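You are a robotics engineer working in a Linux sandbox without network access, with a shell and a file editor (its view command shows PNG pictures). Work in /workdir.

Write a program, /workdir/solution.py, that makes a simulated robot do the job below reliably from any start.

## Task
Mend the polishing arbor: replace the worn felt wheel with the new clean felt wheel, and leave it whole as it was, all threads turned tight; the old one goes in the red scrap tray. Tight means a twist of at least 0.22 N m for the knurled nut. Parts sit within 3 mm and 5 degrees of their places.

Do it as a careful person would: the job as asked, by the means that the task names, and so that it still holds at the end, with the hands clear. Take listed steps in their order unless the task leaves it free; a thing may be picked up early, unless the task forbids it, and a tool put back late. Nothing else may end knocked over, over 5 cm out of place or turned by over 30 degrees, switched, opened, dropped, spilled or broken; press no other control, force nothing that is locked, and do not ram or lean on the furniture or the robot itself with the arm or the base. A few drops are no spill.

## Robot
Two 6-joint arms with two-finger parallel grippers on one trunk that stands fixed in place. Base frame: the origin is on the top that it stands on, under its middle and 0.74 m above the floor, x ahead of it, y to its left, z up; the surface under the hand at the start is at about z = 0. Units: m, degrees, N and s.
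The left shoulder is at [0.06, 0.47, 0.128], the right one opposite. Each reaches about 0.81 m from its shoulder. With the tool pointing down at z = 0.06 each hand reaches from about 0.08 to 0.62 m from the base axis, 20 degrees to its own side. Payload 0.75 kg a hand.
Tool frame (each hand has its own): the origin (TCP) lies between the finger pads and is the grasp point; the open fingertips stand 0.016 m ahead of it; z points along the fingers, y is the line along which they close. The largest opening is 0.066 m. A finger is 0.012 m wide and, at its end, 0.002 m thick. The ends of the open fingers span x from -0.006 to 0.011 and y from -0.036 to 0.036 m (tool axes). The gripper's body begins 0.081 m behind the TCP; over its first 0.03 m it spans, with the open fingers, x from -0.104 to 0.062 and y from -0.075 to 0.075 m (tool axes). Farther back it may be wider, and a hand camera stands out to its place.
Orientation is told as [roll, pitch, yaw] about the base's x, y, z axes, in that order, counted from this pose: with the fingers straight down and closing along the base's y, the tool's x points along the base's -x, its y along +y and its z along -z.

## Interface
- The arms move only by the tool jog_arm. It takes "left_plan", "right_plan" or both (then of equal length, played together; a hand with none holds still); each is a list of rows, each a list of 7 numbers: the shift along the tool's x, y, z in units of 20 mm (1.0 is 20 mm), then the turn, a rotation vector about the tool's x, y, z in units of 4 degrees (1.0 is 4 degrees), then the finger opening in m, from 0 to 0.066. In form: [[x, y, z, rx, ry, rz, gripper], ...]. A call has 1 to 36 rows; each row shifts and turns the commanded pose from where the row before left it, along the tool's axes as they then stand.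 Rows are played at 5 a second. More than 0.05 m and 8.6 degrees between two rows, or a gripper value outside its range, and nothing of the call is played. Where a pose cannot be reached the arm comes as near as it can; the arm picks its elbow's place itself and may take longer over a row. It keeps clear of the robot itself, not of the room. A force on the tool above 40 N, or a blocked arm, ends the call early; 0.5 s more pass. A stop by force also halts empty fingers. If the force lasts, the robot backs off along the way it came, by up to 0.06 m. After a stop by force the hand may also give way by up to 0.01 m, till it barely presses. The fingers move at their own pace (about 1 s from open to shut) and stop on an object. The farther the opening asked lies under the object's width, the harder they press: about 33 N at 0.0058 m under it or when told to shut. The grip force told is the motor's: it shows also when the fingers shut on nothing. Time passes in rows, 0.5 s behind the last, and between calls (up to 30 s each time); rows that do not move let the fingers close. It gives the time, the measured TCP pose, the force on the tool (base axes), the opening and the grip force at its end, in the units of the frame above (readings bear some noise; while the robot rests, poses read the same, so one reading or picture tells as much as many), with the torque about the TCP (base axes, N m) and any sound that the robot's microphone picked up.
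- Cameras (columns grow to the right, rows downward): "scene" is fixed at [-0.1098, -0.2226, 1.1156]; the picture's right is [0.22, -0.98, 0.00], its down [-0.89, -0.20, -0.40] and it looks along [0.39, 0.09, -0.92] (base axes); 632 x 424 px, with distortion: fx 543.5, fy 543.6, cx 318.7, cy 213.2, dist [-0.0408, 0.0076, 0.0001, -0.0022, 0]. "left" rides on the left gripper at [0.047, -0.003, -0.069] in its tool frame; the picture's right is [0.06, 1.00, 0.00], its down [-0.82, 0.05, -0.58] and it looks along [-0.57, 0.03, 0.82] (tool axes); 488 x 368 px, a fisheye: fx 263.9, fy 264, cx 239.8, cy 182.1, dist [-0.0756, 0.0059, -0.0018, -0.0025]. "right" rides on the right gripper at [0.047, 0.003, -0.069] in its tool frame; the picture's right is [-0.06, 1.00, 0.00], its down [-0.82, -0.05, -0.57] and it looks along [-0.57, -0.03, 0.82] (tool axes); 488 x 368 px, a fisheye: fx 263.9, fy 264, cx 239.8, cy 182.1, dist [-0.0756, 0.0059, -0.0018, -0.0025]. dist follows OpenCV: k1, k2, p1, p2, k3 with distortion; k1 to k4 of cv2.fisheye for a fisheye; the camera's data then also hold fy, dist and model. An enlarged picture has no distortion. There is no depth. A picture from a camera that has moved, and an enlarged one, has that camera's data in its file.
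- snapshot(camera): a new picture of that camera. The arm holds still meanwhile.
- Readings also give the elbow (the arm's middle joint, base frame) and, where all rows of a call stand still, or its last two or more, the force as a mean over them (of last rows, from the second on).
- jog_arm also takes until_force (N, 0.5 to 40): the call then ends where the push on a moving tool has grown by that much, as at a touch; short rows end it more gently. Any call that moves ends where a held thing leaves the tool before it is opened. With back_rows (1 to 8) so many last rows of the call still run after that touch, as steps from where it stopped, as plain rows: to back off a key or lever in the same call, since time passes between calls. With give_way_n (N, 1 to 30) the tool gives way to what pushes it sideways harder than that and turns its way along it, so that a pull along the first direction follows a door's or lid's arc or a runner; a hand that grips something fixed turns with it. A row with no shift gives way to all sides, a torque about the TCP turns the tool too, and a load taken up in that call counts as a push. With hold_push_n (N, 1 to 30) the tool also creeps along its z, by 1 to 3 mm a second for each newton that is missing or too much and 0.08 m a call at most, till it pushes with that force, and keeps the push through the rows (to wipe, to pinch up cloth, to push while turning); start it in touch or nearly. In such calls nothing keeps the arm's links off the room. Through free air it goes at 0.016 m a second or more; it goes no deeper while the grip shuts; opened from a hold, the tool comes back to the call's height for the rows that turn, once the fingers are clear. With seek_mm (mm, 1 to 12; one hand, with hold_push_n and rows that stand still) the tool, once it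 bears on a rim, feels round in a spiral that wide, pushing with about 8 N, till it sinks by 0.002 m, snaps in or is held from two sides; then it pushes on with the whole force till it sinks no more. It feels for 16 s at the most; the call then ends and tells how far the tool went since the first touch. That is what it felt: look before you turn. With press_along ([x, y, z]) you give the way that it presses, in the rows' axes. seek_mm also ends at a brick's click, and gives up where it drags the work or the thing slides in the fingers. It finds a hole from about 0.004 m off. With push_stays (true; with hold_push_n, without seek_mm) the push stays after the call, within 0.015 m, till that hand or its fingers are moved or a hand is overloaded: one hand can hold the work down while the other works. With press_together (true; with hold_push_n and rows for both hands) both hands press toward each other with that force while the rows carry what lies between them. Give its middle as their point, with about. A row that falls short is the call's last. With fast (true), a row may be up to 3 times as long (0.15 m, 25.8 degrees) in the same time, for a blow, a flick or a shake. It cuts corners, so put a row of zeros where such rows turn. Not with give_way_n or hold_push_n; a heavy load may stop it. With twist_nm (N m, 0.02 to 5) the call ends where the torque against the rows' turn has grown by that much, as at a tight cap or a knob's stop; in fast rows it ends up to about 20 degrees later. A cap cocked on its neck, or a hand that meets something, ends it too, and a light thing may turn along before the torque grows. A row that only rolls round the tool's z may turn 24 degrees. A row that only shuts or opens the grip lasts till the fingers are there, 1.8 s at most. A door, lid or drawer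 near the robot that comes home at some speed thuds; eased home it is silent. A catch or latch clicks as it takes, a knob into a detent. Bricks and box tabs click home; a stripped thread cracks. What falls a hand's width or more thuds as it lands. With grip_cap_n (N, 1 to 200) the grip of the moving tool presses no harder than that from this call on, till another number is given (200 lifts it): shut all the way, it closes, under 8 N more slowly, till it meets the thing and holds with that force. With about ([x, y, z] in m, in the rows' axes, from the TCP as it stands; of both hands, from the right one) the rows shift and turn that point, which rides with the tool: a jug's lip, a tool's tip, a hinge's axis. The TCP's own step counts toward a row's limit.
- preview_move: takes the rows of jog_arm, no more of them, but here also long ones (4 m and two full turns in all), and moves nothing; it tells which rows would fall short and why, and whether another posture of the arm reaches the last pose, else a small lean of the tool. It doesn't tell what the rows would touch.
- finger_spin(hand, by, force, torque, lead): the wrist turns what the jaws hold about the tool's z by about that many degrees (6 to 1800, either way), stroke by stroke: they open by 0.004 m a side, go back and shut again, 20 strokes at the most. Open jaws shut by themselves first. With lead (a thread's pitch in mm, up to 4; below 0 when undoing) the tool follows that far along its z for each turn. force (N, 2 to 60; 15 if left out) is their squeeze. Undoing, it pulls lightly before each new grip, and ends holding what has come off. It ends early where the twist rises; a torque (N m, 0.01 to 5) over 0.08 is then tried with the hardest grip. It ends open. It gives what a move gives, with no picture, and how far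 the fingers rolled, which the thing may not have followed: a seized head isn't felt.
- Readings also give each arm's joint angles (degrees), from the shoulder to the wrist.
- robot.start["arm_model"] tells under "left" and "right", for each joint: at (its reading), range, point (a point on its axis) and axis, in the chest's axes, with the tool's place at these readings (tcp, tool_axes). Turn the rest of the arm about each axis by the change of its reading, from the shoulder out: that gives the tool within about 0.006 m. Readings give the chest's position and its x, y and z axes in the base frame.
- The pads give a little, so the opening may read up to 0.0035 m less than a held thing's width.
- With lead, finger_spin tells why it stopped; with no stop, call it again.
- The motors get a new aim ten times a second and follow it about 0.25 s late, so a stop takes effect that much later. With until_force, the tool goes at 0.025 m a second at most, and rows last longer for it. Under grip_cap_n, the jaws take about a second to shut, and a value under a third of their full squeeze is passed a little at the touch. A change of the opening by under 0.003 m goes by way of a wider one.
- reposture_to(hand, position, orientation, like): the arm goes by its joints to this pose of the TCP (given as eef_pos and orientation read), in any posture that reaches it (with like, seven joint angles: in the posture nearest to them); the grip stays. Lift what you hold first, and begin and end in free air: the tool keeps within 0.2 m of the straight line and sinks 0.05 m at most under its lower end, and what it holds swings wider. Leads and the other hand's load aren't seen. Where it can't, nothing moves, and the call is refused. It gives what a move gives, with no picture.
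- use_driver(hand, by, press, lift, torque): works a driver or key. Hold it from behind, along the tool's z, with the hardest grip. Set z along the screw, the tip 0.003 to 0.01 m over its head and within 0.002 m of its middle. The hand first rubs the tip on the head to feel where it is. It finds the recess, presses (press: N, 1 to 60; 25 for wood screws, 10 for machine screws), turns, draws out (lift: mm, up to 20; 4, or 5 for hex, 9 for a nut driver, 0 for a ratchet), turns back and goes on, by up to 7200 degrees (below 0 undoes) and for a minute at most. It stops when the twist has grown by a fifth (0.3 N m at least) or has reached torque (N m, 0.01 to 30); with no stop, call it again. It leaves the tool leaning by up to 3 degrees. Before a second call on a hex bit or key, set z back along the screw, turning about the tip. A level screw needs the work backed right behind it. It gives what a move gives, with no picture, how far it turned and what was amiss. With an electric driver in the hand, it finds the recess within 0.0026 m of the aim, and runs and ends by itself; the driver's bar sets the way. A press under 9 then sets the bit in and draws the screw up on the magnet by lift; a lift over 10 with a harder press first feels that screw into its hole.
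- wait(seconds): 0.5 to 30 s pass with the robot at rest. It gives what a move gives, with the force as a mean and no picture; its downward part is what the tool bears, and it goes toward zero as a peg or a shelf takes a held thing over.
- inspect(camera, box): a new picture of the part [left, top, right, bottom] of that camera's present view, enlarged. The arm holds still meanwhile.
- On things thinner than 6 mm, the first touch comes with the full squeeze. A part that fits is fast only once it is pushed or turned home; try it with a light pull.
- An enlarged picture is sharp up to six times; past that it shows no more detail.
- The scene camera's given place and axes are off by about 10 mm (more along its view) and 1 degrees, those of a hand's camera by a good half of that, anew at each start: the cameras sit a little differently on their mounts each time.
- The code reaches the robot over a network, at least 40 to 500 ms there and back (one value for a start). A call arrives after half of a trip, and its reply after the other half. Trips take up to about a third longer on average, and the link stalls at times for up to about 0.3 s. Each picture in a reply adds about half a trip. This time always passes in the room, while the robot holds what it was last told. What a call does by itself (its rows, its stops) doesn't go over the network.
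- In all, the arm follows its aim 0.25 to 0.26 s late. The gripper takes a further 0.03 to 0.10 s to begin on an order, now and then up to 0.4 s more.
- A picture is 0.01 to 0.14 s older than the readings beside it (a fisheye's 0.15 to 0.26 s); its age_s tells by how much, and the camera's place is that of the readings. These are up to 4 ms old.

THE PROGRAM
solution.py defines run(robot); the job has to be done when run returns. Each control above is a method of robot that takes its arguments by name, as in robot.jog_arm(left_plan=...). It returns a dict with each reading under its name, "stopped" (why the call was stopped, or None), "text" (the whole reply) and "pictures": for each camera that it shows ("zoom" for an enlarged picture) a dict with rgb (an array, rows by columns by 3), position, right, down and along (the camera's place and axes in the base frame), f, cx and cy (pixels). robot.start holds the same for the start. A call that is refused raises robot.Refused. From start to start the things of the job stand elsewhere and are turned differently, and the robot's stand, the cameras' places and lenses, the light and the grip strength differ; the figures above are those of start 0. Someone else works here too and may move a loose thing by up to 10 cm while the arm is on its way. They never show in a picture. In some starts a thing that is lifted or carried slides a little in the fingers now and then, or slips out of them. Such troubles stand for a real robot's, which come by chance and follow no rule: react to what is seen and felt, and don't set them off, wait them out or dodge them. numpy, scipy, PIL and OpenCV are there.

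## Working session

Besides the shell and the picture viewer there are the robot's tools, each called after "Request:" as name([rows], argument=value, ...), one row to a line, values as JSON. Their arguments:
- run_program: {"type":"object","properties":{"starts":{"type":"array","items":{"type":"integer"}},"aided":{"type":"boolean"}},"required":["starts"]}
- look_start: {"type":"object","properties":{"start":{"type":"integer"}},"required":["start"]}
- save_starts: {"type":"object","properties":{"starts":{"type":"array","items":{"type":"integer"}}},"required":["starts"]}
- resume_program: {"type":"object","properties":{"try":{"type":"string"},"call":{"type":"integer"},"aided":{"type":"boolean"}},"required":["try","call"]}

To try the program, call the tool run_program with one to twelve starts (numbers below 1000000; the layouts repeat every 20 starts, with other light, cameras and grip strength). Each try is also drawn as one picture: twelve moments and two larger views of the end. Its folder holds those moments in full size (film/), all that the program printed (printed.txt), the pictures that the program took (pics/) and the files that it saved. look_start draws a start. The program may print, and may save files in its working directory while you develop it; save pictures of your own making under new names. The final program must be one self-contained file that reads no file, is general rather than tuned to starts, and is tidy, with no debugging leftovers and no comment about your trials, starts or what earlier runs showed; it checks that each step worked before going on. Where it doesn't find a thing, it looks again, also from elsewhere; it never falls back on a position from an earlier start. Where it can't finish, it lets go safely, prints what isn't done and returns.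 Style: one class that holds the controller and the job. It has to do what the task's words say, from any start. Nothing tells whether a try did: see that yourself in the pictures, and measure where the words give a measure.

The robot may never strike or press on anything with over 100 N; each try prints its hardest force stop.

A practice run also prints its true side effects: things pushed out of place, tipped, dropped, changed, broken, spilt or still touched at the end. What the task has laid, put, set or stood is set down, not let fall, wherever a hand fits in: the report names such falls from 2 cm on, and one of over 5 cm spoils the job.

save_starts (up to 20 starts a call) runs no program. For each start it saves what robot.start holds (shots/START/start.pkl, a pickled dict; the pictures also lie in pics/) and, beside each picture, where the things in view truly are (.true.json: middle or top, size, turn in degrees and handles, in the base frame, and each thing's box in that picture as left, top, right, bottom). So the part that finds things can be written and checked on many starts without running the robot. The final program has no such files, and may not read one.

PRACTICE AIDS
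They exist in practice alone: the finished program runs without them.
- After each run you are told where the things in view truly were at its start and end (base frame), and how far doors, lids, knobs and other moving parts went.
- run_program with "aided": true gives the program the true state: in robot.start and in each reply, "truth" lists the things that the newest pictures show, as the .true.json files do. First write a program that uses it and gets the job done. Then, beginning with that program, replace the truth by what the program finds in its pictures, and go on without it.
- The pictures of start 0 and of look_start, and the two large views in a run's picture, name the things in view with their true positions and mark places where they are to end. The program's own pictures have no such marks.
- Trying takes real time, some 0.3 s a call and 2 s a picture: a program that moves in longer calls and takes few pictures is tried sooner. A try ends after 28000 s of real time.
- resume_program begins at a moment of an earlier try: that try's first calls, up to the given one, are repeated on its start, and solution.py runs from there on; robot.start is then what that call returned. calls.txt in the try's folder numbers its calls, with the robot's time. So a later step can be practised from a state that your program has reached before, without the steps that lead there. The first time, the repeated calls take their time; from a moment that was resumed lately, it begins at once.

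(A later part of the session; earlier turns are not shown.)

```bash
cd /workdir; sed -n 1,380p dev/p3_job.py
```

```text
    # ------------------------------------------------------------ getting about

    def facing(self, hand, position, lean=0.0):
        return tool_axes(self.bearing(hand, position)[0], lean)

    def suits(self, hand, T, margin=0.0):
        """Whether the hand can work at this pose and rise from it, clear of the arbor and the trunk."""
        ahead, aside, _ = T[:3, 2] @ yawed(self.bearing(hand, T[:3, 3])[0])
        if ahead > 0.51 and abs(aside) < 0.15:  # the tool would be in line with the forearm
            return False
        posts = apply(inv(T), [self.places["arbor"][:3, 3] + 0.085 * UP, 0.1 * UP, 0.2 * UP])
        gaps = norm(posts - np.clip(posts, *BODY), axis=1) - [0.06, 0.04, 0.04]
        return gaps.min() > -margin and self.stretch(hand, raised(T, 0.07)) < REACH + margin

    def room(self, name, T):
        """How far the hand, open at this pose, keeps from what is around a thing."""
        place = self.places.get(name, T)[:3, 3]
        tips = apply(T, [[0.002, y, TIP] for y in (-0.038, 0.038)])
        # What stands behind the work may slope up from just beyond the thing.
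        front = np.r_[tips, apply(T, [[BODY[0][0], y, -0.081] for y in (BODY[0][1], BODY[1][1])])]
        foot = max(self.places["arbor"][0, 3] + 0.09, place[0] + NUT_RADIUS)
        gaps = list(foot + 0.7 * front[:, 2] - front[:, 0])
        for other in self.places.keys() - {name} if name not in self.stack else []:
            for part in placed(self.thing(other).shape, self.places[other]):
                if part.points[:, 2].max() > tips[:, 2].min() - 0.002:
                    hull = cv2.convexHull(part.points[:, :2].astype(np.float32))
                    inside, *depths = (cv2.pointPolygonTest(hull, p[:2], True) for p in (place, *tips))
                    gaps += [depth if other == "tray" and inside > 0 else -depth for depth in depths]
        return min(gaps)

    def posture(self, position, poses, merit=lambda hand, axes: ROOM):
        """The hand and its most upright axes at a position for which all of poses(hand, axes) suit.

        Of these it takes the first whose merit reaches ROOM, or else the one that comes nearest.
        """
        options, hands = [], sorted(HANDS, key=lambda hand: self.bearing(hand, position)[1])
        for margin in (0, 0.012):
            for lean, swing, hand in product(LEANS, SWINGS, hands):
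                axes = yawed(swing) @ self.facing(hand, position, lean)
                if all(self.suits(hand, T, margin) for T in poses(hand, axes)):
                    options.append((merit(hand, axes), hand, axes))
                    if options[-1][0] >= ROOM:
                        break
            if options:
                return max(options, key=lambda option: option[0])[1:]
        raise Trouble("the work is out of reach")

    def travel(self, hand, goal):
        """Go to a pose, by way of a height at which the hand and its load clear the work."""
        here, stations = self.tool(hand), [goal]
        if norm((goal - here)[:2, 3]) > 0.02 or norm(difference(goal, here)[3:]) > rad(15):
            stations[:0] = [raised(T, CLEAR - T[2, 3]) for T in (here, goal) if T[2, 3] < CLEAR - 0.005]
        for T in stations:
            if self.move(hand, T):
                self.knocks += 1
                raise (Setback if self.knocks < 4 else Trouble)("the hand was stopped on its way")

    def park(self, hand, place=PARKING):
        shoulder, (heading, distance, swing) = self.arms[hand].points[1], place
        inwards = -np.sign(shoulder[1])
        position = shoulder * [1, 1, 0] + yawed(inwards * heading) @ [distance, 0, 0.24]
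        if norm(position - self.tool(hand)[:3, 3]) > 0.03:
            self.travel(hand, pose(position, yawed(inwards * swing) @ self.facing(hand, position)))

    def roll(self, hand, angle, rise=0.0, step=rad(22), **options):
        """Turn the upright tool anticlockwise about its own axis, rising as it goes."""
        start, count = self.arms[hand].command, max(1, int(np.ceil(abs(angle) / step - 1e-6)))
        return self.play(hand, [start @ pose(-UP * rise * k / count, yawed(-angle * k / count))
                                for k in range(1, count + 1)], **options)

    def wrist_roll(self, hand):
        T = self.reading(hand)
        return wrap(yaw_of(T[:3, :3] @ DOWN) - self.bearing(hand, T[:3, 3])[0])

    # ------------------------------------------------------------ finding things

    def thing(self, name):
        """A thing's description; the arbor's is put together from what is on it."""
        if name != "arbor":
            return THINGS[name]
        if not self.stack:
            return Thing(SPINDLE + PLATE, "plate")
        shape = [] if "nut" in self.stack else [STUD]
        for part in sorted(self.stack, key=self.stack.get, reverse=True):
            shape += placed(THINGS[part].shape, pose(UP * self.stack[part]))
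        return Thing(shape + PLATE, "hub")

    def note(self, name, T):
        """Keep where a loose thing is, or with None that it has been taken up."""
        self.stack.pop(name, None)
        self.places.pop(name, None)
        if T is not None:
            self.places[name] = T
            if norm((T - self.places["arbor"])[:2, 3]) < 0.008 and not askew(T):
                self.stack[name] = FLANGE_TOP if abs(T[2, 3] - FLANGE_TOP) < 0.004 else T[2, 3]

    def look_past(self, camera, name, points=None):
        """A picture for finding a thing, in which whatever else the hand holds is masked out."""
        view = self.look(camera, points)
        arm = self.arms.get(camera)
        if arm and arm.held is not None and arm.load != name:
            held = placed(THINGS[arm.load].shape, self.tool(camera) @ arm.held)
            view.hidden |= cover(view, [part.points for part in held], 5)
        return view

    def examine(self, camera, name, guess, slack=(0.02, 0.1, 0.1)):
        """The pose of a thing that is close to where it is expected, or None."""
        shape, underside = self.thing(name).shape, UPTURNED_NUT
        if name == "nut" and askew(guess):
            shape, underside, slack = mirroring(shape), mirroring(underside), (0.02, 0.3, 0.1)
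        view = self.look_past(camera, name, apply(guess, points_of(shape)))
        result = register(view, shape, guess, slack)
        if name.endswith("wheel") and convincing(view, result):
            result = fit(view, HUB_HOLES + shape, turned_to_holes(view, result.pose), 6, slack)
        if name == "nut" and camera in HANDS:
            other = best_of(register(view, underside, T, slack)
                            for T in (guess, result.pose @ pose(UP * (NUT_HEIGHT - KNURL))))
            if convincing(view, other):
                self.upturned, result = True, other
            elif convincing(view, result):
                self.upturned = False
        return result.pose if convincing(view, result) else None

    def could_hold_nut(self, points, propped=False):
        """Which of these points are by another thing or, unless propped, on the open bench."""
        wood = self.bench.colours["wood"]
        pixels = np.clip(project(self.bench, points * [1, 1, 0]), 0, np.array(wood.shape[::-1]) - 1)
        before = wood[tuple(pixels.astype(int).T[::-1])] | (points[:, 0] < self.places["arbor"][0, 3])
        possible = before & (points[:, 0] > -0.15) & (points[:, 2] < 0.04) & (not propped)
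        for name in self.places.keys() - {"nut"}:
            place = self.places[name][:3, 3]
            for part in self.thing(name).shape:
                possible |= ((norm((points - place)[:, :2], axis=1) < abs(part.points[:, :2]).max() + 0.025)
                             & (points[:, 2] < place[2] + part.points[:, 2].max() + 0.03))
        return possible

    def find(self, camera, name, guesses):
        """The pose of a thing that is anywhere in a camera's view at about a guess's height, or None."""
        shape, marker = self.thing(name)[:2]
        view = self.look_past(camera, name)
        reach, slack = (12, (0.02, 0.02, 0.5)) if camera == "scene" else (30, (0.02, 0.1, 0.5))
        yaws = rad([0, 45, 90, 135] if name in ("arbor", "tray") else [0])
        possible = self.could_hold_nut if name == "nut" else lambda points: True

        def leads():
            for guess in guesses:
                for start in candidates(view, shape, guess, marker, possible):
                    rough = best_of(fit(view, shape, start @ pose(axes=yawed(yaw)), reach, slack, True)
                                    for yaw in yaws)
                    if rough.fill > 0.3 and rough.score > 0.2:
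                        yield rough.pose, guess[2, 3]
            if name == "nut" and camera in HANDS:
                yield from ((T, T[2, 3]) for T in stray_nuts(view, possible))

        for T, height in leads():
            seen = self.examine(camera, name, T, slack)
            if seen is not None and abs(seen[2, 3] - height) < (0.06 if camera == "scene" else 0.03):
                return seen
        return None

    def observe(self, hand, name, guesses=None):
        """Look from a hand: at a loose thing to learn its place, at the arbor to learn the hand's error."""
        guesses = guesses or [self.places[name]]
        for guess in guesses:
            seen = self.examine(hand, name, guess)
            if seen is not None:
                break
        else:
            seen = self.find(hand, name, guesses)
        if seen is None:
            return False
        if name == "arbor":
            known = self.places[name]
            reversed_ = abs(yaw_of(seen[:3, :3] @ known[:3, :3].T)) > np.pi / 2
            self.anchor(hand, seen @ pose(axes=yawed(np.pi * reversed_)), known)
        else:
            self.note(name, seen)
        return True

    def viewpoints(self):
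        """Bring one camera after another to look over the bench, a hand that has lost its load first."""
        yield "scene"
        for hand in sorted(HANDS, key=lambda hand: self.arms[hand].load is None):
            for place in LOOKOUTS:
                self.park(hand, place)
                yield hand
            self.park(hand)
        yield "scene"

    def search(self, name):
        """Find a thing anywhere on the bench."""
        for hand in HANDS:
            self.park(hand)
        if name in self.stack and self.examine("scene", name, self.places[name]) is not None:
            return
        for camera in self.viewpoints():
            seen = self.find(camera, name, [np.eye(4)])
            if seen is not None:
                eye = self.eye(camera)[:3, 3]
                foot = eye + (seen[:3, 3] - eye) * eye[2] / (eye[2] - seen[2, 3])
                self.places[name] = pose(foot, levelled(seen)[:3, :3])
                if name != "arbor":
                    self.note(name, seen if camera in HANDS else self.places[name])
                elif camera == "scene":
                    self.anchor(camera, seen, self.places[name])
                return
        raise Trouble(f"the {name} is nowhere to be seen")

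    def locate(self, hand):
        """See where the thing is that the fingers have just let go of, or lost."""
        name, arbor, here = self.arms[hand].load, self.places["arbor"], self.tool(hand)
        guesses = [self.places[name]] if name in self.places else []
        if norm((here - arbor)[:2, 3]) < 0.1:
            guesses += [raised(arbor, height) for height in THINGS[name].perches]
        guesses.append(pose(here[:3, 3] * [1, 1, 0]))
        if not self.observe(hand, name, guesses):
            self.move(hand, raised(here, 0.04))
            if not self.observe(hand, name, guesses):
                self.search(name)
        self.arms[hand].load = None

    def free_spots(self, hand):
        """Bare places on the bench for a hand's load, clear of the work and in easy reach, the best first."""
        arbor, load, lean = self.places["arbor"][:3, 3], self.arms[hand].load, self.placing_lean(hand)
        keep_off = [(np.zeros(3), 0.2), (arbor, 0.22)] + [(T[:3, 3], 0.18) for T in self.places.values()]
        taker, spots = self.nut_hand() if load == "nut" else hand, []
        for x, y in product(np.arange(0.04, arbor[0] + 0.03, 0.02), np.arange(-0.4, 0.41, 0.02)):
            p = np.array([x, y, 0])
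            if (0.26 + 0.08 * np.sin(lean) < self.bearing(hand, p)[1] < 0.45
                    and all(norm(p[:2] - q) > 0.025 for q in self.bad_spots)):
                handy = self.in_the_open(hand, load, pose(p), 0.01)
                crowding = max(max(room - norm((p - q)[:2]), 0) for q, room in keep_off)
                too_far = max(self.bearing(taker, p)[1] - 0.6, 0)
                merit = 5 * handy + bareness(self.bench, p) - 10 * crowding - 20 * too_far - norm(p - arbor)
                spots.append((self.suits(hand, self.placing_pose(hand, p), 0.01), merit, x, y))
        spots.sort(reverse=True)
        return [np.array([x, y, 0]) for suitable, _, x, y in spots if suitable == spots[0][0]]

    # ------------------------------------------------------------ handling

    def grasp_pose(self, name, axes, T=None):
        """The tool's pose for holding a thing that stands at T; axes are for one that stands level."""
        T = self.places[name] if T is None else T
        if name == "nut" and askew(T):  # it is taken about its knurl, and stays askew in the fingers
            T = pose(apply(T, UP * (KNURL / 2 if self.upturned else NUT_HEIGHT - KNURL / 2)) - 0.012 * UP)
        tips = np.array([[-0.003, 0, TIP], [0.009, 0, TIP]]) @ axes.T
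        pad = axes @ PAD
        return (pose(T[:3, 3], T[:3, :3] @ levelled(T)[:3, :3].T)
                @ pose([-pad[0], -pad[1], THINGS[name].floor - tips[:, 2].min()], axes))

    def grasp_merit(self, name, axes):
        """The fingers' room at a grasp, less a penalty if they would not close across the thing."""
        T = self.grasp_pose(name, axes)
        return min(self.room(name, T), ROOM) - 0.1 * max(abs(T[:3, 1] @ self.places[name][:3, 2]) - 0.1, 0)

    def in_the_open(self, hand, name, T, spare=0.0):
        """Whether a hand can take a thing that stands at T from straight above, with room to spare."""
        above = self.grasp_pose(name, self.facing(hand, T[:3, 3]), T)
        return (norm((T - self.places["tray"])[:2, 3]) > 0.1 and self.suits(hand, above, 0.01 - spare)
                and self.room(name, above) >= ROOM + spare)

    def placing_lean(self, hand):
        """The lean, within what the hand can do, at which its load lies flattest."""
        x, _, z = self.arms[hand].held[:3, 2]
        return np.clip(wrap(np.arctan2(-x, -z) - rad(15), np.pi) + rad(15), rad(-15), LEANS[-1])

    def placing_pose(self, hand, position):
        """The tool's pose for standing its load at a position, swung round as far as it has to be."""
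        arm, poses = self.arms[hand], []
        for swing in SWINGS:
            axes = yawed(swing) @ self.facing(hand, position, self.placing_lean(hand))
            points = apply(arm.held, points_of(THINGS[arm.load].shape)) @ axes.T
            poses.append(pose(position - np.r_[points[:, :2].mean(axis=0), points[:, 2].min()], axes))
        return next((T for T in poses if self.suits(hand, T, 0.01)), poses[0])

    def approach(self, hand, name, goal, heights):
        """Come down on goal(), a pose by a thing, looking at the thing from each of these heights."""
        self.park(OTHER[hand])
        stage = 0
        for _ in range(10):
            aim = goal()
            for extra in (0, 0.04):
                self.travel(hand, raised(aim, heights[stage] + extra))
                if self.observe(hand, name):
                    stage = stage + 1 if norm((goal() - aim)[:3, 3]) < 0.02 else 0
                    break
            else:
                if name == "arbor":
                    self.arms[hand].error = np.zeros(6)
                    raise Setback("the hand's camera does not show the arbor")
                self.search(name)
                stage = 0
            if stage == len(heights):
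                return
        raise Setback(f"the hand could not be brought to the {name}")

    def take_hold(self, hand, name):
        arm = self.arms[hand]
        arm.load = name
        if abs(self.grip(hand, 0) - THINGS[name].width) > 0.004:
            raise Setback(f"the fingers did not shut on the {name}")
        arm.held = inv(self.tool(hand)) @ self.places[name]

    def check_hold(self, hand):
        """See how the load really sits in the fingers.  Returns whether it could be made out."""
        arm = self.arms[hand]
        seen = self.examine(hand, arm.load, self.tool(hand) @ arm.held)
        if seen is not None:
            arm.held = inv(self.tool(hand)) @ seen
        return seen is not None

    def pick(self, hand, name, axes):
        """Take a thing up, with the tool in axes()."""
        merit = self.grasp_merit(name, axes())

        def goal():
            T = self.grasp_pose(name, axes())
            if not self.suits(hand, T, 0.015) or self.grasp_merit(name, axes()) < merit - 0.008:
                raise Setback(f"the {name} has to be taken another way")
            return T

        self.grip(hand, OPEN if merit > 0.6 * ROOM else THINGS[name].width + 0.014)
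        self.approach(hand, name, goal, (0.07, 0.03, 0))
        grasp = goal()
        if self.settle(hand, grasp):
            raise Setback(f"the fingers do not get round the {name}")
        self.take_hold(hand, name)
        self.note(name, None)
        if self.move(hand, raised(grasp, 0.07), 0.035, free=False):
            raise Setback(f"the {name} does not lift")

    def move_aside(self, name, favoured=None, spots=None):
        """Take a thing in the way that gets at it best, and set it down in the open."""
        hand, axes = self.posture(
            self.places[name][:3, 3], lambda _, axes: [self.grasp_pose(name, axes)],
            lambda hand, axes: self.grasp_merit(name, axes) - 0.003 * (favoured == OTHER[hand]))
        self.pick(hand, name, lambda: axes)
        self.put_aside(hand, spots)

    def lower(self, hand, goal, push, clearance=0.008):
        """Come down in steps towards a pose, until the load bears with this force or stalls.

        Down to clearance over that pose, the load is taken to touch nothing.
        """
        heights = [(self.tool(hand) - goal)[2, 3]]
        for height in np.arange(heights[0] - 0.003, -0.025, -0.003):
            stopped = self.move(hand, raised(goal, height), free=height > clearance)
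            heights.append((self.tool(hand) - goal)[2, 3])
            stalled = len(heights) > 3 and heights[-3] - heights[-1] < 0.0012
            if stopped or self.push(hand) > (5 if stalled else push):
                return
        raise Setback("nothing bears the load")

    def let_go(self, hand):
        """Stop pressing, and open the fingers."""
        self.arms[hand].held = None
        self.move(hand, self.tool(hand), free=False)
        self.grip(hand, OPEN)

    def release(self, hand):
        """Let go, lift the fingers clear and look where the thing is."""
        self.let_go(hand)
        self.move(hand, raised(self.tool(hand), 0.04), 0.06)
        self.locate(hand)

    def set_down(self, hand, position):
        """Stand the load at a position, letting go only once it bears."""
        arm = self.arms[hand]
        self.check_hold(hand)
        goal = self.placing_pose(hand, position)
        self.travel(hand, raised(goal, 0.015))
        self.lower(hand, goal, 9)
        self.note(arm.load, self.tool(hand) @ arm.held)
        self.release(hand)

    def put_aside(self, hand, spots=None):
        """Set the load down on a bare place on the bench, or the barest that there is."""
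        spots, seen = spots or self.free_spots(hand), []
        while spots and len(seen) < 4 and max(seen, default=[0])[0] < 0.8:
            spot = spots[0]
```

```bash
cd /workdir; sed -n 381,720p dev/p3_job.py
```

```text
            self.travel(hand, raised(self.placing_pose(hand, spot), 0.07))
            seen.append((bareness(self.look_past(hand, "bench"), spot, doubt=1), *spot))
            spots = [p for p in spots if norm(p - spot) > 0.1]
        self.set_down(hand, np.array(max(seen)[1:]))

    # ------------------------------------------------------------ the nut

    def nut_hand(self):
        return min(HANDS, key=lambda hand: self.bearing(hand, self.places["arbor"][:3, 3])[1])

    def rise(self):
        """How far over its seat the nut is on the stud."""
        return self.stack["nut"] - NUT_SEAT

    def over_nut(self, hand, roll, T=None):
        """The upright tool's pose for holding the nut at T, with the wrist at this roll."""
        position = (self.places["nut"] if T is None else T)[:3, 3]
        return pose(position + UP * (THINGS["nut"].floor + TIP), yawed(roll) @ self.facing(hand, position))

    def grip_nut(self, hand, roll):
        """Open, wind the wrist to this roll, and grip the nut on the stud."""
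        self.arms[hand].held = None
        self.grip(hand, 0.055)
        self.roll(hand, roll - self.wrist_roll(hand))
        self.observe(hand, "nut")
        if "nut" not in self.stack:
            raise Setback("the nut has come off the stud")
        self.settle(hand, self.over_nut(hand, self.wrist_roll(hand)), 0.0008)
        self.take_hold(hand, "nut")

    def turn_nut(self, hand, way, lift=0.0, **options):
        """One stroke up (1) or down (-1) the thread.  Returns why it stopped early, if it did."""
        travel = np.clip(way * LEAD, -max(self.rise(), 0), LEAD)
        stopped = self.roll(hand, way * STROKE, travel + lift, **options)
        self.note("nut", raised(self.places["nut"], 0 if stopped else travel))
        return stopped

    def lifts_off(self, hand):
        """Try the nut with a light pull."""
        here = self.tool(hand)
        for height in (0.008, 0.012, 0.016):
            self.move(hand, raised(here, height), free=False)
            if self.push(hand) < -13:
                break
            if (self.tool(hand) - here)[2, 3] > 0.005:
                self.note("nut", None)
                return True
        self.move(hand, here, free=False)
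        return False

    def unscrew_nut(self, hand):
        """Turn the nut up the thread, stroke by stroke, and lift it off."""
        self.approach(hand, "arbor", lambda: self.over_nut(hand, 0), (0.03, 0))
        for _ in range(14):
            self.grip_nut(hand, -STROKE / 2)
            ending = self.rise() + LEAD > THREAD - 0.002
            self.turn_nut(hand, 1, 0.004 * ending)
            if ending and self.lifts_off(hand):
                self.move(hand, raised(self.tool(hand), 0.025), 0.05)
                self.roll(hand, -self.wrist_roll(hand))
                return
        raise Trouble("the nut does not come off")

    def turn_over(self, hand):
        """Right the upturned nut: stand it on its rim with a lean of the hand, then tip it over."""
        def astray():
            return norm((self.places["nut"][:3, 3] - spot)[:2]) > 0.04 or askew(self.places["nut"])

        def grasp():
            if astray():
                raise Setback("the nut does not lie as it was put")
            return self.grasp_pose("nut", tool_axes(np.pi, rad(-36)))

        # The leaning hand needs the open bench between the shoulder and the trunk.
        spot, leant = self.arms[hand].points[1] * [0, 0.45, 0], tool_axes(np.pi, rad(50))
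        if astray():
            self.move_aside("nut", hand, [spot])
        self.approach(hand, "nut", grasp, (0.05, 0.02, 0))
        start, middle = grasp(), self.places["nut"][:3, 3] + NUT_RADIUS * UP
        end = pose(middle - leant @ PAD, leant)
        self.settle(hand, start)
        self.take_hold(hand, "nut")
        self.move(hand, raised(start, 0.015), 0.035, free=False)
        self.move(hand, raised(end, 0.01))
        self.lower(hand, end, 7)
        self.let_go(hand)

        behind, beyond = (pose(middle * [1, 1, 0] + [x, 0, TIP + 0.028], tool_axes(np.pi))
                          for x in (-0.04, 0.015))
        self.move(hand, raised(behind, 0.03))
        self.grip(hand, NUT_RADIUS)
        self.move(hand, behind, 0.06)
        self.move(hand, beyond, 0.03, free=False)
        self.release(hand)

    def start_nut(self, hand):
        """Bring the nut to the stud and turn it until the thread holds it."""
        arm, top = self.arms[hand], raised(self.places["arbor"], NUT_SEAT + THREAD)
        self.pick(hand, "nut", lambda: self.facing(hand, self.places["nut"][:3, 3]))
        if self.upturned:
            raise Setback("the nut is upside down")
        self.approach(hand, "arbor", lambda: self.over_nut(hand, 0, top), (0.035,))
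        for _ in range(3):
            self.roll(hand, STROKE / 2 - self.wrist_roll(hand))
            goal = self.over_nut(hand, STROKE / 2, top)
            self.approach(hand, "arbor", lambda: goal, (0.015,))
            if (not self.check_hold(hand) or norm(arm.held[:2, 3]) > 0.003
                    or tilt_of(DOWN @ arm.held[:3, :3]) > rad(2.5)):
                raise Setback("the nut does not sit square in the fingers")
            goal[:3, 3] += (top - goal @ arm.held)[:3, 3]
            self.settle(hand, raised(goal, 0.006), 0.0004)
            self.lower(hand, goal, 12)
            self.note("nut", top)
            self.turn_nut(hand, -1, step=rad(8), twist_nm=0.15)
            self.move(hand, self.tool(hand), free=False)
            if not self.lifts_off(hand):
                return
            self.move(hand, raised(goal, 0.015), 0.05)
        raise Setback("the thread does not take")

    def tighten_nut(self, hand):
        """Run the nut down to the wheel, then turn it home, feeling the twist beyond the wrist's drag."""
        drags = []
        for _ in range(14):
            self.grip_nut(hand, STROKE / 2)
            if not self.turn_nut(hand, -1, step=rad(8), twist_nm=0.15):
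                drags.append(self.twist(hand))
                continue
            self.observe(hand, "nut")
            if self.rise() > 0.0025:
                self.release(hand)
                self.unscrew_nut(hand)
                raise Setback("the nut binds before it is home")
            drag, twists = np.median(drags) if len(drags) > 2 else 0.08, []
            while len(twists) < 24 and max(twists, default=0) < FIRM:
                self.roll(hand, rad(-1.5))
                twists.append(self.twist(hand) - drag)
            if max(twists) > TIGHT:
                self.release(hand)
                return
        raise Trouble("the nut does not get tight")

    # ------------------------------------------------------------ the job

    def survey(self):
        """Calibrate the hand cameras and find the arbor, the clean wheel and the tray."""
        for hand in HANDS:
            self.park(hand)
        for hand in HANDS:
            for place in (PARKING, *LOOKOUTS):
                self.park(hand, place)
                if self.calibrate(hand):
                    break
            else:
                raise Trouble(f"the {hand} camera does not show its fingers")
            self.park(hand)
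        for name in ("arbor", "clean wheel", "tray"):
            self.search(name)
        for hand in HANDS:
            self.park(hand)
        self.bench = self.look("scene")

        # A hand knows better than the scene camera where the work is as a whole.
        over = self.places["arbor"][:3, 3] + 0.15 * UP
        hand, axes = self.posture(over, lambda _, axes: [pose(over, axes)])
        self.approach(hand, "arbor", lambda: pose(over, axes), (0.07,))
        shift = pose(-self.arms[hand].error[:3] * [1, 1, 0])
        self.arms[hand].error[:2] = 0
        self.scene = self.bench.camera = shift @ self.scene
        self.places = {name: shift @ T for name, T in self.places.items()}
        self.places |= {name: raised(self.places["arbor"], height) for name, height in self.stack.items()}

    def remove_nut(self, takers=HANDS):
        """Leave the nut flat on the open bench, where one of these hands can take it from straight above."""
        hand = self.nut_hand()
        if "nut" in self.stack:
            self.unscrew_nut(hand)
            self.put_aside(hand)
        for _ in range(4):
            T = self.places["nut"]
            if T[2, 3] < 0.007 and not askew(T) and any(self.in_the_open(h, "nut", T) for h in takers):
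                return
            self.bad_spots.append(T[:2, 3])
            self.move_aside("nut", hand)
        raise Setback("the nut does not lie in the open")

    def scrap_worn_wheel(self):
        """Note from the worn wheel's holes how the pins stand, lift it off and set it in the tray."""
        name = "worn wheel"

        def poses(hand, axes):
            wheel, tray = self.places[name][:3, 3], self.places["tray"][:3, 3]
            swing = yawed(self.bearing(hand, tray)[0] - self.bearing(hand, wheel)[0])
            return [self.grasp_pose(name, axes), self.grasp_pose(name, swing @ axes, pose(tray))]

        def in_tray():
            T = self.placing_pose(hand, self.places["tray"][:3, 3] * [1, 1, 0])
            if not self.suits(hand, T, 0.02):
                raise Setback("the tray has to be reached another way")
            return T

        hand, axes = self.posture(self.places[name][:3, 3], poses)
        if self.seat is None:
            above = self.grasp_pose(name, axes)
            self.approach(hand, "arbor", lambda: above, (0.07, 0.03))
            if not self.observe(hand, name):
                raise Setback("the worn wheel's pin holes do not show")
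            self.seat = levelled(self.places[name])
            self.seat[:3, 3] = self.places["arbor"][:3, 3] + FLANGE_TOP * UP
        self.pick(hand, name, lambda: axes)
        self.check_hold(hand)
        self.approach(hand, "tray", in_tray, (0.06,))
        self.set_down(hand, self.places["tray"][:3, 3] * [1, 1, 0] + 0.004 * UP)
        T = inv(levelled(self.places["tray"])) @ self.places[name]
        if abs(T[:2, 3]).max() > 0.036 or T[2, 3] > 0.018 or askew(T):
            raise Setback("the worn wheel does not lie in the tray")

    def wheel_axes(self, hand, axes):
        """How to hold the clean wheel so that its holes meet the pins once the tool is in these axes."""
        wheel = self.places["clean wheel"]
        heading, yaw = self.bearing(hand, wheel[:3, 3])[0], yaw_of(axes @ DOWN)
        wanted = yaw + yaw_of(wheel[:3, :3] @ self.seat[:3, :3].T)
        return yawed(heading + wrap(wanted - heading, np.pi) - yaw) @ axes

    def slide_on(self, hand, seat):
        """Lower the wheel down the spindle; ease it where it binds, and turn it to find the pins."""
        arm, goal, height = self.arms[hand], seat, 0.061
        wiggles = list(rad([2.5, -2.5, 5, -5, 7.5, -7.5]))
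        self.settle(hand, raised(goal, height) @ inv(arm.held), 0.0004)
        for _ in range(14):
            self.lower(hand, goal @ inv(arm.held), 13, SHAFT_HEIGHT + 0.002)
            self.check_hold(hand)
            wheel = self.tool(hand) @ arm.held
            before, height = height, (wheel - seat)[2, 3]
            if height < 0.003:
                return
            if tilt_of(wheel) > rad(4.5):  # it is wedged, and has to come off again
                break
            if height < PIN_HEIGHT + 0.003 and before - height < 0.002:
                if not wiggles:
                    break
                goal = seat @ pose(axes=yawed(wiggles.pop(0)))
            back = 0.012 if height > SHAFT_HEIGHT - 0.004 else 0.003
            self.move(hand, raised(goal, height + back) @ inv(arm.held), free=False)
        self.move(hand, raised(self.tool(hand), 0.075 - height), 0.035, free=False)
        raise Setback("the clean wheel does not go down on the flange")

    def mount_clean_wheel(self):
        """Take the clean wheel so that its holes meet the pins, and slide it down to the flange."""
        name = "clean wheel"
        if self.places[name][2, 3] > 0.03 or norm(self.places[name][:2, 3]) < 0.14:
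            self.move_aside(name)  # it is perched on something, or too near the trunk to be taken freely
        hand, axes = self.posture(self.seat[:3, 3], lambda hand, axes: [
            self.grasp_pose(name, axes, self.seat), self.grasp_pose(name, self.wheel_axes(hand, axes))])
        arm, planned = self.arms[hand], self.grasp_pose(name, axes, self.seat)

        # The wheel will hide the spindle, so the hand's error there is taken beforehand.
        self.approach(hand, "arbor", lambda: planned, (0.075, 0.06))
        self.pick(hand, name, lambda: self.wheel_axes(hand, axes))
        self.check_hold(hand)
        self.travel(hand, raised(planned, 0.075))
        if not self.check_hold(hand):
            raise Setback("the clean wheel cannot be made out in the fingers")
        seat = min((self.seat @ pose(axes=yawed(angle)) for angle in (0, np.pi)),
                   key=lambda T: norm(difference(T @ inv(arm.held), planned)))
        self.slide_on(hand, seat)
        self.note(name, self.tool(hand) @ arm.held)
        self.release(hand)
        if self.stack.get(name) != FLANGE_TOP:
            raise Setback("the clean wheel does not lie on the flange")

    def fit_nut(self):
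        """Start the nut on the stud, unless the thread already holds it, and tighten it."""
        hand = self.nut_hand()
        if "nut" in self.stack and self.rise() < THREAD - 0.002:
            self.approach(hand, "arbor", lambda: self.over_nut(hand, 0), (0.03, 0))
        else:
            self.remove_nut([hand])
            if self.upturned:
                self.turn_over(hand)
                self.remove_nut([hand])
            self.start_nut(hand)
        self.tighten_nut(hand)
        if "nut" not in self.stack or self.rise() > 0.0025:
            raise Setback("the nut is not home")

    def recover(self):
        """Empty the hands after a setback, and find out where what they handled is now."""
        for hand, arm in self.arms.items():
            if arm.held is not None and arm.load not in self.places:
                self.put_aside(hand)
            elif arm.load:
                self.release(hand)

    def withdraw(self, hand):
        """Take a hand away from the work, and set down there whatever it still holds."""
        self.park(hand)
        if self.arms[hand].held is not None:
            self.set_down(hand, self.tool(hand)[:3, 3] * [1, 1, 0])
            self.park(hand)

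    def attempt(self, step, tries=10):
        """Carry out a step, and begin it again after each setback."""
        for count in range(tries):
            try:
                if count:
                    self.recover()
                return step()
            except Setback as setback:
                print(f"Setback: {setback}.")
        raise Trouble("there were too many setbacks")

    def run(self):
        """Do the job, say how far it got, and leave the hands empty and clear of the work."""
        to_do = {"find the parts": self.survey,
                 "take off the nut": self.remove_nut,
                 "put the worn wheel in the tray": self.scrap_worn_wheel,
                 "mount the clean wheel": self.mount_clean_wheel,
                 "put on the nut and tighten it": self.fit_nut}
        try:
            for name in list(to_do):
                self.attempt(to_do[name])
                del to_do[name]
            print("Done: the clean wheel is on, its nut is tight, and the worn wheel is in the tray.")
        except Exception as trouble:  # whatever the trouble is, the hands still have to be cleared
            print(f"Stopped: {trouble}. Not done: {'; '.join(to_do)}.")
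        for ending in (self.recover, lambda: self.withdraw("left"), lambda: self.withdraw("right")):
            try:
                self.attempt(ending, 2)
            except Exception as trouble:
                print(f"While clearing the hands: {trouble}.")
```

```bash
cd /workdir; ls runs/063_start7115 | head -50; ls runs/063_start7115 | wc -l; cat dev/dbg.py; grep -n -E "STEP|RECOVER|Setback|slipp|NOTE|HOLD" runs/063_start7115/log.txt | tail -40
```

```text
calls.txt
film
film.png
fits.pkl
log.txt
pics
printed.txt
solution.py
state_recover187.pkl
state_recover248.pkl
state_remove_nut.pkl
state_scrap_worn_wheel.pkl
state_survey.pkl
v004.pkl
v004_left.png
v005.pkl
v005_right.png
v006.pkl
v006_scene.png
v007.pkl
v007_scene.png
v008.pkl
v008_scene.png
v009.pkl
v009_scene.png
v010.pkl
v010_scene.png
v011.pkl
v011_scene.png
v012.pkl
v012_scene.png
v015.pkl
v015_right.png
v019.pkl
v019_right.png
v022.pkl
v022_right.png
v026.pkl
v026_right.png
v035.pkl
v035_right.png
v042.pkl
v042_right.png
v051.pkl
v051_right.png
v058.pkl
v058_right.png
v068.pkl
v068_right.png
v080.pkl
181

import pickle, os, sys, types
_m=types.ModuleType('arb'); sys.modules['arb']=_m
for _c in (Thing,Outline): _c.__module__='arb'; setattr(_m,_c.__name__,_c)
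np.set_printoptions(precision=4,suppress=True,linewidth=170)
_LOG=[]
def log(*a):
    with open('log.txt','a') as f: _print(*a,file=f)
def say(*a): log(*a); print(*a)
_fit=fit; _N=[0]; _LAST={}
def draw(view,shape,T,col=(0,255,0)):
    if not hasattr(view,'dbg'): view.dbg=np.ascontiguousarray(np.clip(view.image,0,255).astype(np.uint8)[...,::-1])
    for part in shape:
        if part.weight:
            for u in project(view,apply(T,trace(view,part,T)[0]))[::2]:
                if 0<=u[0]<view.dbg.shape[1]-1 and 0<=u[1]<view.dbg.shape[0]-1: view.dbg[int(u[1]+.5),int(u[0]+.5)]=col
    cv2.imwrite(f'v{view.n:03d}_{view.name}.png',view.dbg)
def fit(view,shape,guess,*a,**k):
    r=_fit(view,shape,guess,*a,**k)
    with open('fits.pkl','ab') as f: pickle.dump((view.n,[p._replace(points=p.points.astype(np.float32)) for p in shape],guess,a,k,r.pose,r.score),f)
    draw(view,shape,r.pose,(0,255,0) if r.score>.6 else (0,0,255))
    log(f'   fit v{view.n}',f'{r.score:.2f}',' '.join(f'{k}:{v:.2f}' for k,v in r.scores.items() if v),'fill %.2f'%r.fill,'moved',fmt(difference(r.pose,guess)))
    return r
def fmt(d): return 'mm %5.1f %5.1f %5.1f deg %5.1f %5.1f %5.1f'%(*(d[:3]*1e3),*np.degrees(d[3:]))
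class Spy:
    def __init__(s,r): s._r=r; s.start=r.start; s.Refused=r.Refused; s.n=0; s.job=None
    def __getattr__(s,k):
        f=getattr(s._r,k)
        def g(**a):
            r=f(**a); s.n+=1
            if k not in ('inspect','wait'):
                h=a.get('hand') or ('left' if 'left_plan' in a else 'right')
                o={x:y for x,y in a.items() if 'plan' not in x and x!='hand'}
                extra=[l for l in r['text'].split('\n') if not l.startswith(('time','left_','right_','chest','left joints','right joints','truth'))and not(l.startswith('stops so far'))]
                if h+'_eef_pos' in r and (s.job is None or extra or o or len(a.get(h+'_plan',[]))!=1): log(f"#{s.n} {r['time']:.0f}s {k[:6]} {h[0]} {len(a.get(h+'_plan',[]))}",o or '',np.array(r[h+'_eef_pos'])*1e3,r[h+'_orientation'],'F',r[h+'_contact_force'],'M',r[h+'_wrist_torque'][2],'g',r[h+'_finger_gap'],r[h+'_grip_force'],' | '.join(extra))
            return r
        return g
class Dev(ArborJob):
    def __init__(s,robot,state=None):
        spy=Spy(robot)
        if state:
            d=pickle.load(open(state,'rb')); spy.n=d.pop('_n'); s.upturned=False; s.knocks=0; s.bad_spots=[]; s.__dict__.update(d); s.robot=spy
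            if 'gains' in d: s.woods={k:WOOD/v for k,v in d['gains'].items()}
            if not hasattr(s.bench,'glare'): s.bench.glare=np.zeros_like(s.bench.hidden)
            if 'left_eef_pos' in robot.start:
                old=s.now;s.now=robot.start
                for h in HANDS:
                    if norm(np.array(old[h+'_eef_pos'])-s.now[h+'_eef_pos'])>0.001 or abs(old[h+'_orientation'][2]-s.now[h+'_orientation'][2])>1: s.resync(h)
        else: super().__init__(spy)
        spy.job=s
    def resync(self, hand):
        J = self.forward(hand, self.joints(hand))[1]
        self.arms[hand].command = nudged(self.reading(hand), J @ self.arms[hand].sag)
    def note(s,name,T):
        super().note(name,T)
        if T is not None: log('NOTE',name,(T[:3,3]*1e3).round(1),'tilt %.1f yaw %.1f'%(np.degrees(tilt_of(T)),np.degrees(yaw_of(T[:3,:3]))),'stack' if name in s.stack else '','UPTURNED' if name=='nut' and s.upturned else '')
    def recover(s):
        log('RECOVER'); s.save('recover%d'%s.robot.n); super().recover()
    def attempt(s,step,*a):
        log('STEP',step.__name__); super().attempt(step,*a); a or s.save(step.__name__)
    def save(s,tag):
        d={k:v for k,v in s.__dict__.items() if k!='robot'}; d['now']={k:v for k,v in s.now.items() if k!='pictures'}; d['_n']=s.robot.n
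        pickle.dump(d,open(f'state_{tag}.pkl','wb')); log('== saved',tag,'at call',s.robot.n)
    def look(s,name,*a,**k):
        b=s.reading(name) if name in HANDS and not s.at_rest else None
        v=super().look(name,*a,**k); v.n=s.robot.n
        if b is not None: log('CREEP',fmt(difference(s.reading(name),b)))
        d=dict(v.__dict__); d['image']=v.image.astype(np.float16); d.pop('colours');d.pop('patches')
        if name in HANDS: d['tool']=s.tool(name); d['gap']=s.gap(name)
        pickle.dump(d,open(f'v{v.n:03d}.pkl','wb')); draw(v,[],None)
        return v
    def check_hold(s,h):
        old=s.arms[h].held; r=super().check_hold(h); log('HOLD',r,s.arms[h].load,fmt(difference(s.arms[h].held,old)),'pos',(s.arms[h].held[:3,3]*1e3).round(1)); return r
    def lower(s,h,goal,*a,**k):
        s._low=[]; 
        try: r=super().lower(h,goal,*a,**k)
        finally: log('LOWER',s.arms[h].load,' '.join('%.1f/%.0f(%.1f,%.1f)'%((z-goal[2,3])*1e3,f,*((goal[:3,:3].T@np.r_[p-goal[:2,3],0])[:2]*1e3)) for z,f,p in s._low[-24:])); s._low=None
        return r
    def move(s,h,*a,**k):
        had=abs(s.arms[h].sag).max(); r=super().move(h,*a,**k)
        if had and not s.arms[h].sag.any(): log('RESYNC',h,'sag was %.1f'%np.degrees(had))
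        if getattr(s,'_low',None) is not None: s._low.append((s.tool(h)[2,3],s.now[h+'_contact_force'][2],s.tool(h)[:2,3]))
        return r
    def twist(s,h):
        t=super().twist(h); log('TWIST %.2f roll %.0f'%(t,np.degrees(s.wrist_roll(h)))); return t
    def lifts_off(s,h):
        z=s.tool(h)[2,3]; s._low=[]; r=super().lifts_off(h); log('PULL',r,' '.join('%.1f/%.0f'%((a-z)*1e3,f) for a,f,_ in s._low)); s._low=None; return r

def loadview(f):
    v=SimpleNamespace(**pickle.load(open(f,'rb'))); v.image=v.image.astype(np.float32); v.__dict__.setdefault('glare',np.zeros_like(v.hidden)); return prepare(v)

_print=print
def print(*a): log(*a); _print(*a)
def say(*a): print(*a)
74:NOTE nut [209.6 -24.5 116.7] tilt 0.5 yaw -0.5 stack 
77:NOTE nut [209.6 -24.5 118.1] tilt 0.5 yaw -0.5 stack 
93:NOTE nut [209.5 -24.8 117.6] tilt 0.4 yaw -3.0 stack 
96:NOTE nut [209.5 -24.8 119. ] tilt 0.4 yaw -3.0 stack 
112:NOTE nut [209.6 -24.7 119.4] tilt 0.5 yaw -3.0 stack 
115:NOTE nut [209.6 -24.7 120.8] tilt 0.5 yaw -3.0 stack 
131:NOTE nut [209.6 -24.4 120.9] tilt 0.4 yaw -3.9 stack 
134:NOTE nut [209.6 -24.4 122.3] tilt 0.4 yaw -3.9 stack 
150:NOTE nut [209.3 -24.6 121.9] tilt 0.4 yaw -5.9 stack 
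153:NOTE nut [209.3 -24.6 123.3] tilt 0.4 yaw -5.9 stack 
169:NOTE nut [209.3 -24.5 123.5] tilt 0.5 yaw -6.4 stack 
172:NOTE nut [209.3 -24.5 124.9] tilt 0.5 yaw -6.4 stack 
188:NOTE nut [209.5 -24.3 124.9] tilt 0.5 yaw -5.1 stack 
191:NOTE nut [209.5 -24.3 126.3] tilt 0.5 yaw -5.1 stack 
208:NOTE nut [209.5 -24.3 126.3] tilt 0.4 yaw -5.1 stack 
211:NOTE nut [209.5 -24.3 127.7] tilt 0.4 yaw -5.1 stack 
230:HOLD True nut mm  -0.1  -0.0   0.1 deg  -0.1   0.0  -0.1 pos [-0.2  0.  20.6]
233:NOTE nut [  40.9 -199.8    0.2] tilt 0.4 yaw 161.6  
249:NOTE nut [  42.2 -197.7   -0.3] tilt 1.6 yaw 160.5  
251:STEP scrap_worn_wheel
270:NOTE worn wheel [209.5 -24.6  73.1] tilt 0.2 yaw 89.9 stack 
279:NOTE worn wheel [209.5 -24.   72.8] tilt 0.2 yaw 89.3 stack 
287:NOTE worn wheel [209.5 -24.6  72.9] tilt 0.2 yaw 89.8 stack 
295:NOTE worn wheel [209.2 -25.2  73.2] tilt 0.1 yaw 89.7 stack 
304:HOLD True worn wheel mm   0.3  -0.1   0.3 deg  -0.1  -0.2  -0.4 pos [ 1.   0.1 48.6]
312:NOTE tray [ 219.2 -266.6    1.9] tilt 7.5 yaw -4.1  
318:HOLD True worn wheel mm   0.0   0.0   0.0 deg  -0.0   0.0  -0.0 pos [ 1.   0.2 48.6]
321:NOTE worn wheel [ 220.  -266.     5.9] tilt 0.5 yaw 70.5  
330:NOTE worn wheel [ 220.3 -267.7    5.3] tilt 1.2 yaw 70.0  
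332:STEP mount_clean_wheel
356:NOTE clean wheel [109.2 137.6   0.2] tilt 1.4 yaw 9.3  
364:NOTE clean wheel [109.4 138.   -0.1] tilt 1.4 yaw 9.3  
372:NOTE clean wheel [109.6 138.9  -0.1] tilt 1.3 yaw 9.7  
381:HOLD True clean wheel mm   0.1   0.1  -0.1 deg  -0.0   0.0   0.1 pos [ 7.5 -0.1 49.6]
384:Setback: the clean wheel slipped out of the fingers.
385:RECOVER
479:STEP recover
480:RECOVER
538:STEP <lambda>
539:STEP <lambda>
```

```bash
cd /workdir; grep -n -E "STEP|RECOVER|Setback|slipp|NOTE|HOLD|thud" runs/063_start7103/log.txt | tail -40; cat runs/063_start7103/printed.txt | tail -5
```

```text
1:STEP survey
33:NOTE clean wheel [417.2 155.2   0. ] tilt 0.0 yaw 37.9  
42:NOTE tray [ 325.5 -207.3    0. ] tilt 0.0 yaw 85.7  
50:STEP remove_nut
78:NOTE nut [307.9  24.5 116.9] tilt 0.7 yaw 0.8 stack 
81:NOTE nut [307.9  24.5 118.3] tilt 0.7 yaw 0.8 stack 
97:NOTE nut [308.1  24.5 118.1] tilt 0.6 yaw -0.0 stack 
100:NOTE nut [308.1  24.5 119.5] tilt 0.6 yaw -0.0 stack 
116:NOTE nut [308.   24.6 119.7] tilt 0.8 yaw -0.2 stack 
119:NOTE nut [308.   24.6 121.1] tilt 0.8 yaw -0.2 stack 
135:NOTE nut [308.   24.5 120.9] tilt 0.8 yaw -1.7 stack 
138:NOTE nut [308.   24.5 122.3] tilt 0.8 yaw -1.7 stack 
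154:NOTE nut [307.9  24.5 122.3] tilt 0.8 yaw -0.8 stack 
157:NOTE nut [307.9  24.5 123.7] tilt 0.8 yaw -0.8 stack 
173:NOTE nut [308.   24.7 123.7] tilt 0.7 yaw -1.0 stack 
176:NOTE nut [308.   24.7 125.1] tilt 0.7 yaw -1.0 stack 
193:NOTE nut [308.   24.7 125.1] tilt 0.8 yaw -0.6 stack 
196:NOTE nut [308.   24.7 126.5] tilt 0.8 yaw -0.6 stack 
213:NOTE nut [308.   24.7 126.6] tilt 0.7 yaw -2.2 stack 
216:NOTE nut [308.   24.7 128. ] tilt 0.7 yaw -2.2 stack 
221:Setback: the nut slipped out of the fingers.
222:RECOVER
224:#101 169s jog_ar l 1  [223.2 179.2 198.8] [1.0, 1.1, -59.3] F [-3.3, 5.8, -5.2] M 0.02 g 0.0 25.9 heard: thud, thud
967:STEP recover
968:RECOVER
1736:STEP <lambda>
1737:STEP <lambda>
Setback: the nut slipped out of the fingers.
Stopped: the nut is nowhere to be seen. Not done: take off the nut; put the worn wheel in the tray; mount the clean wheel; put on the nut and tighten it.
While clearing the hands: the nut is nowhere to be seen.
```

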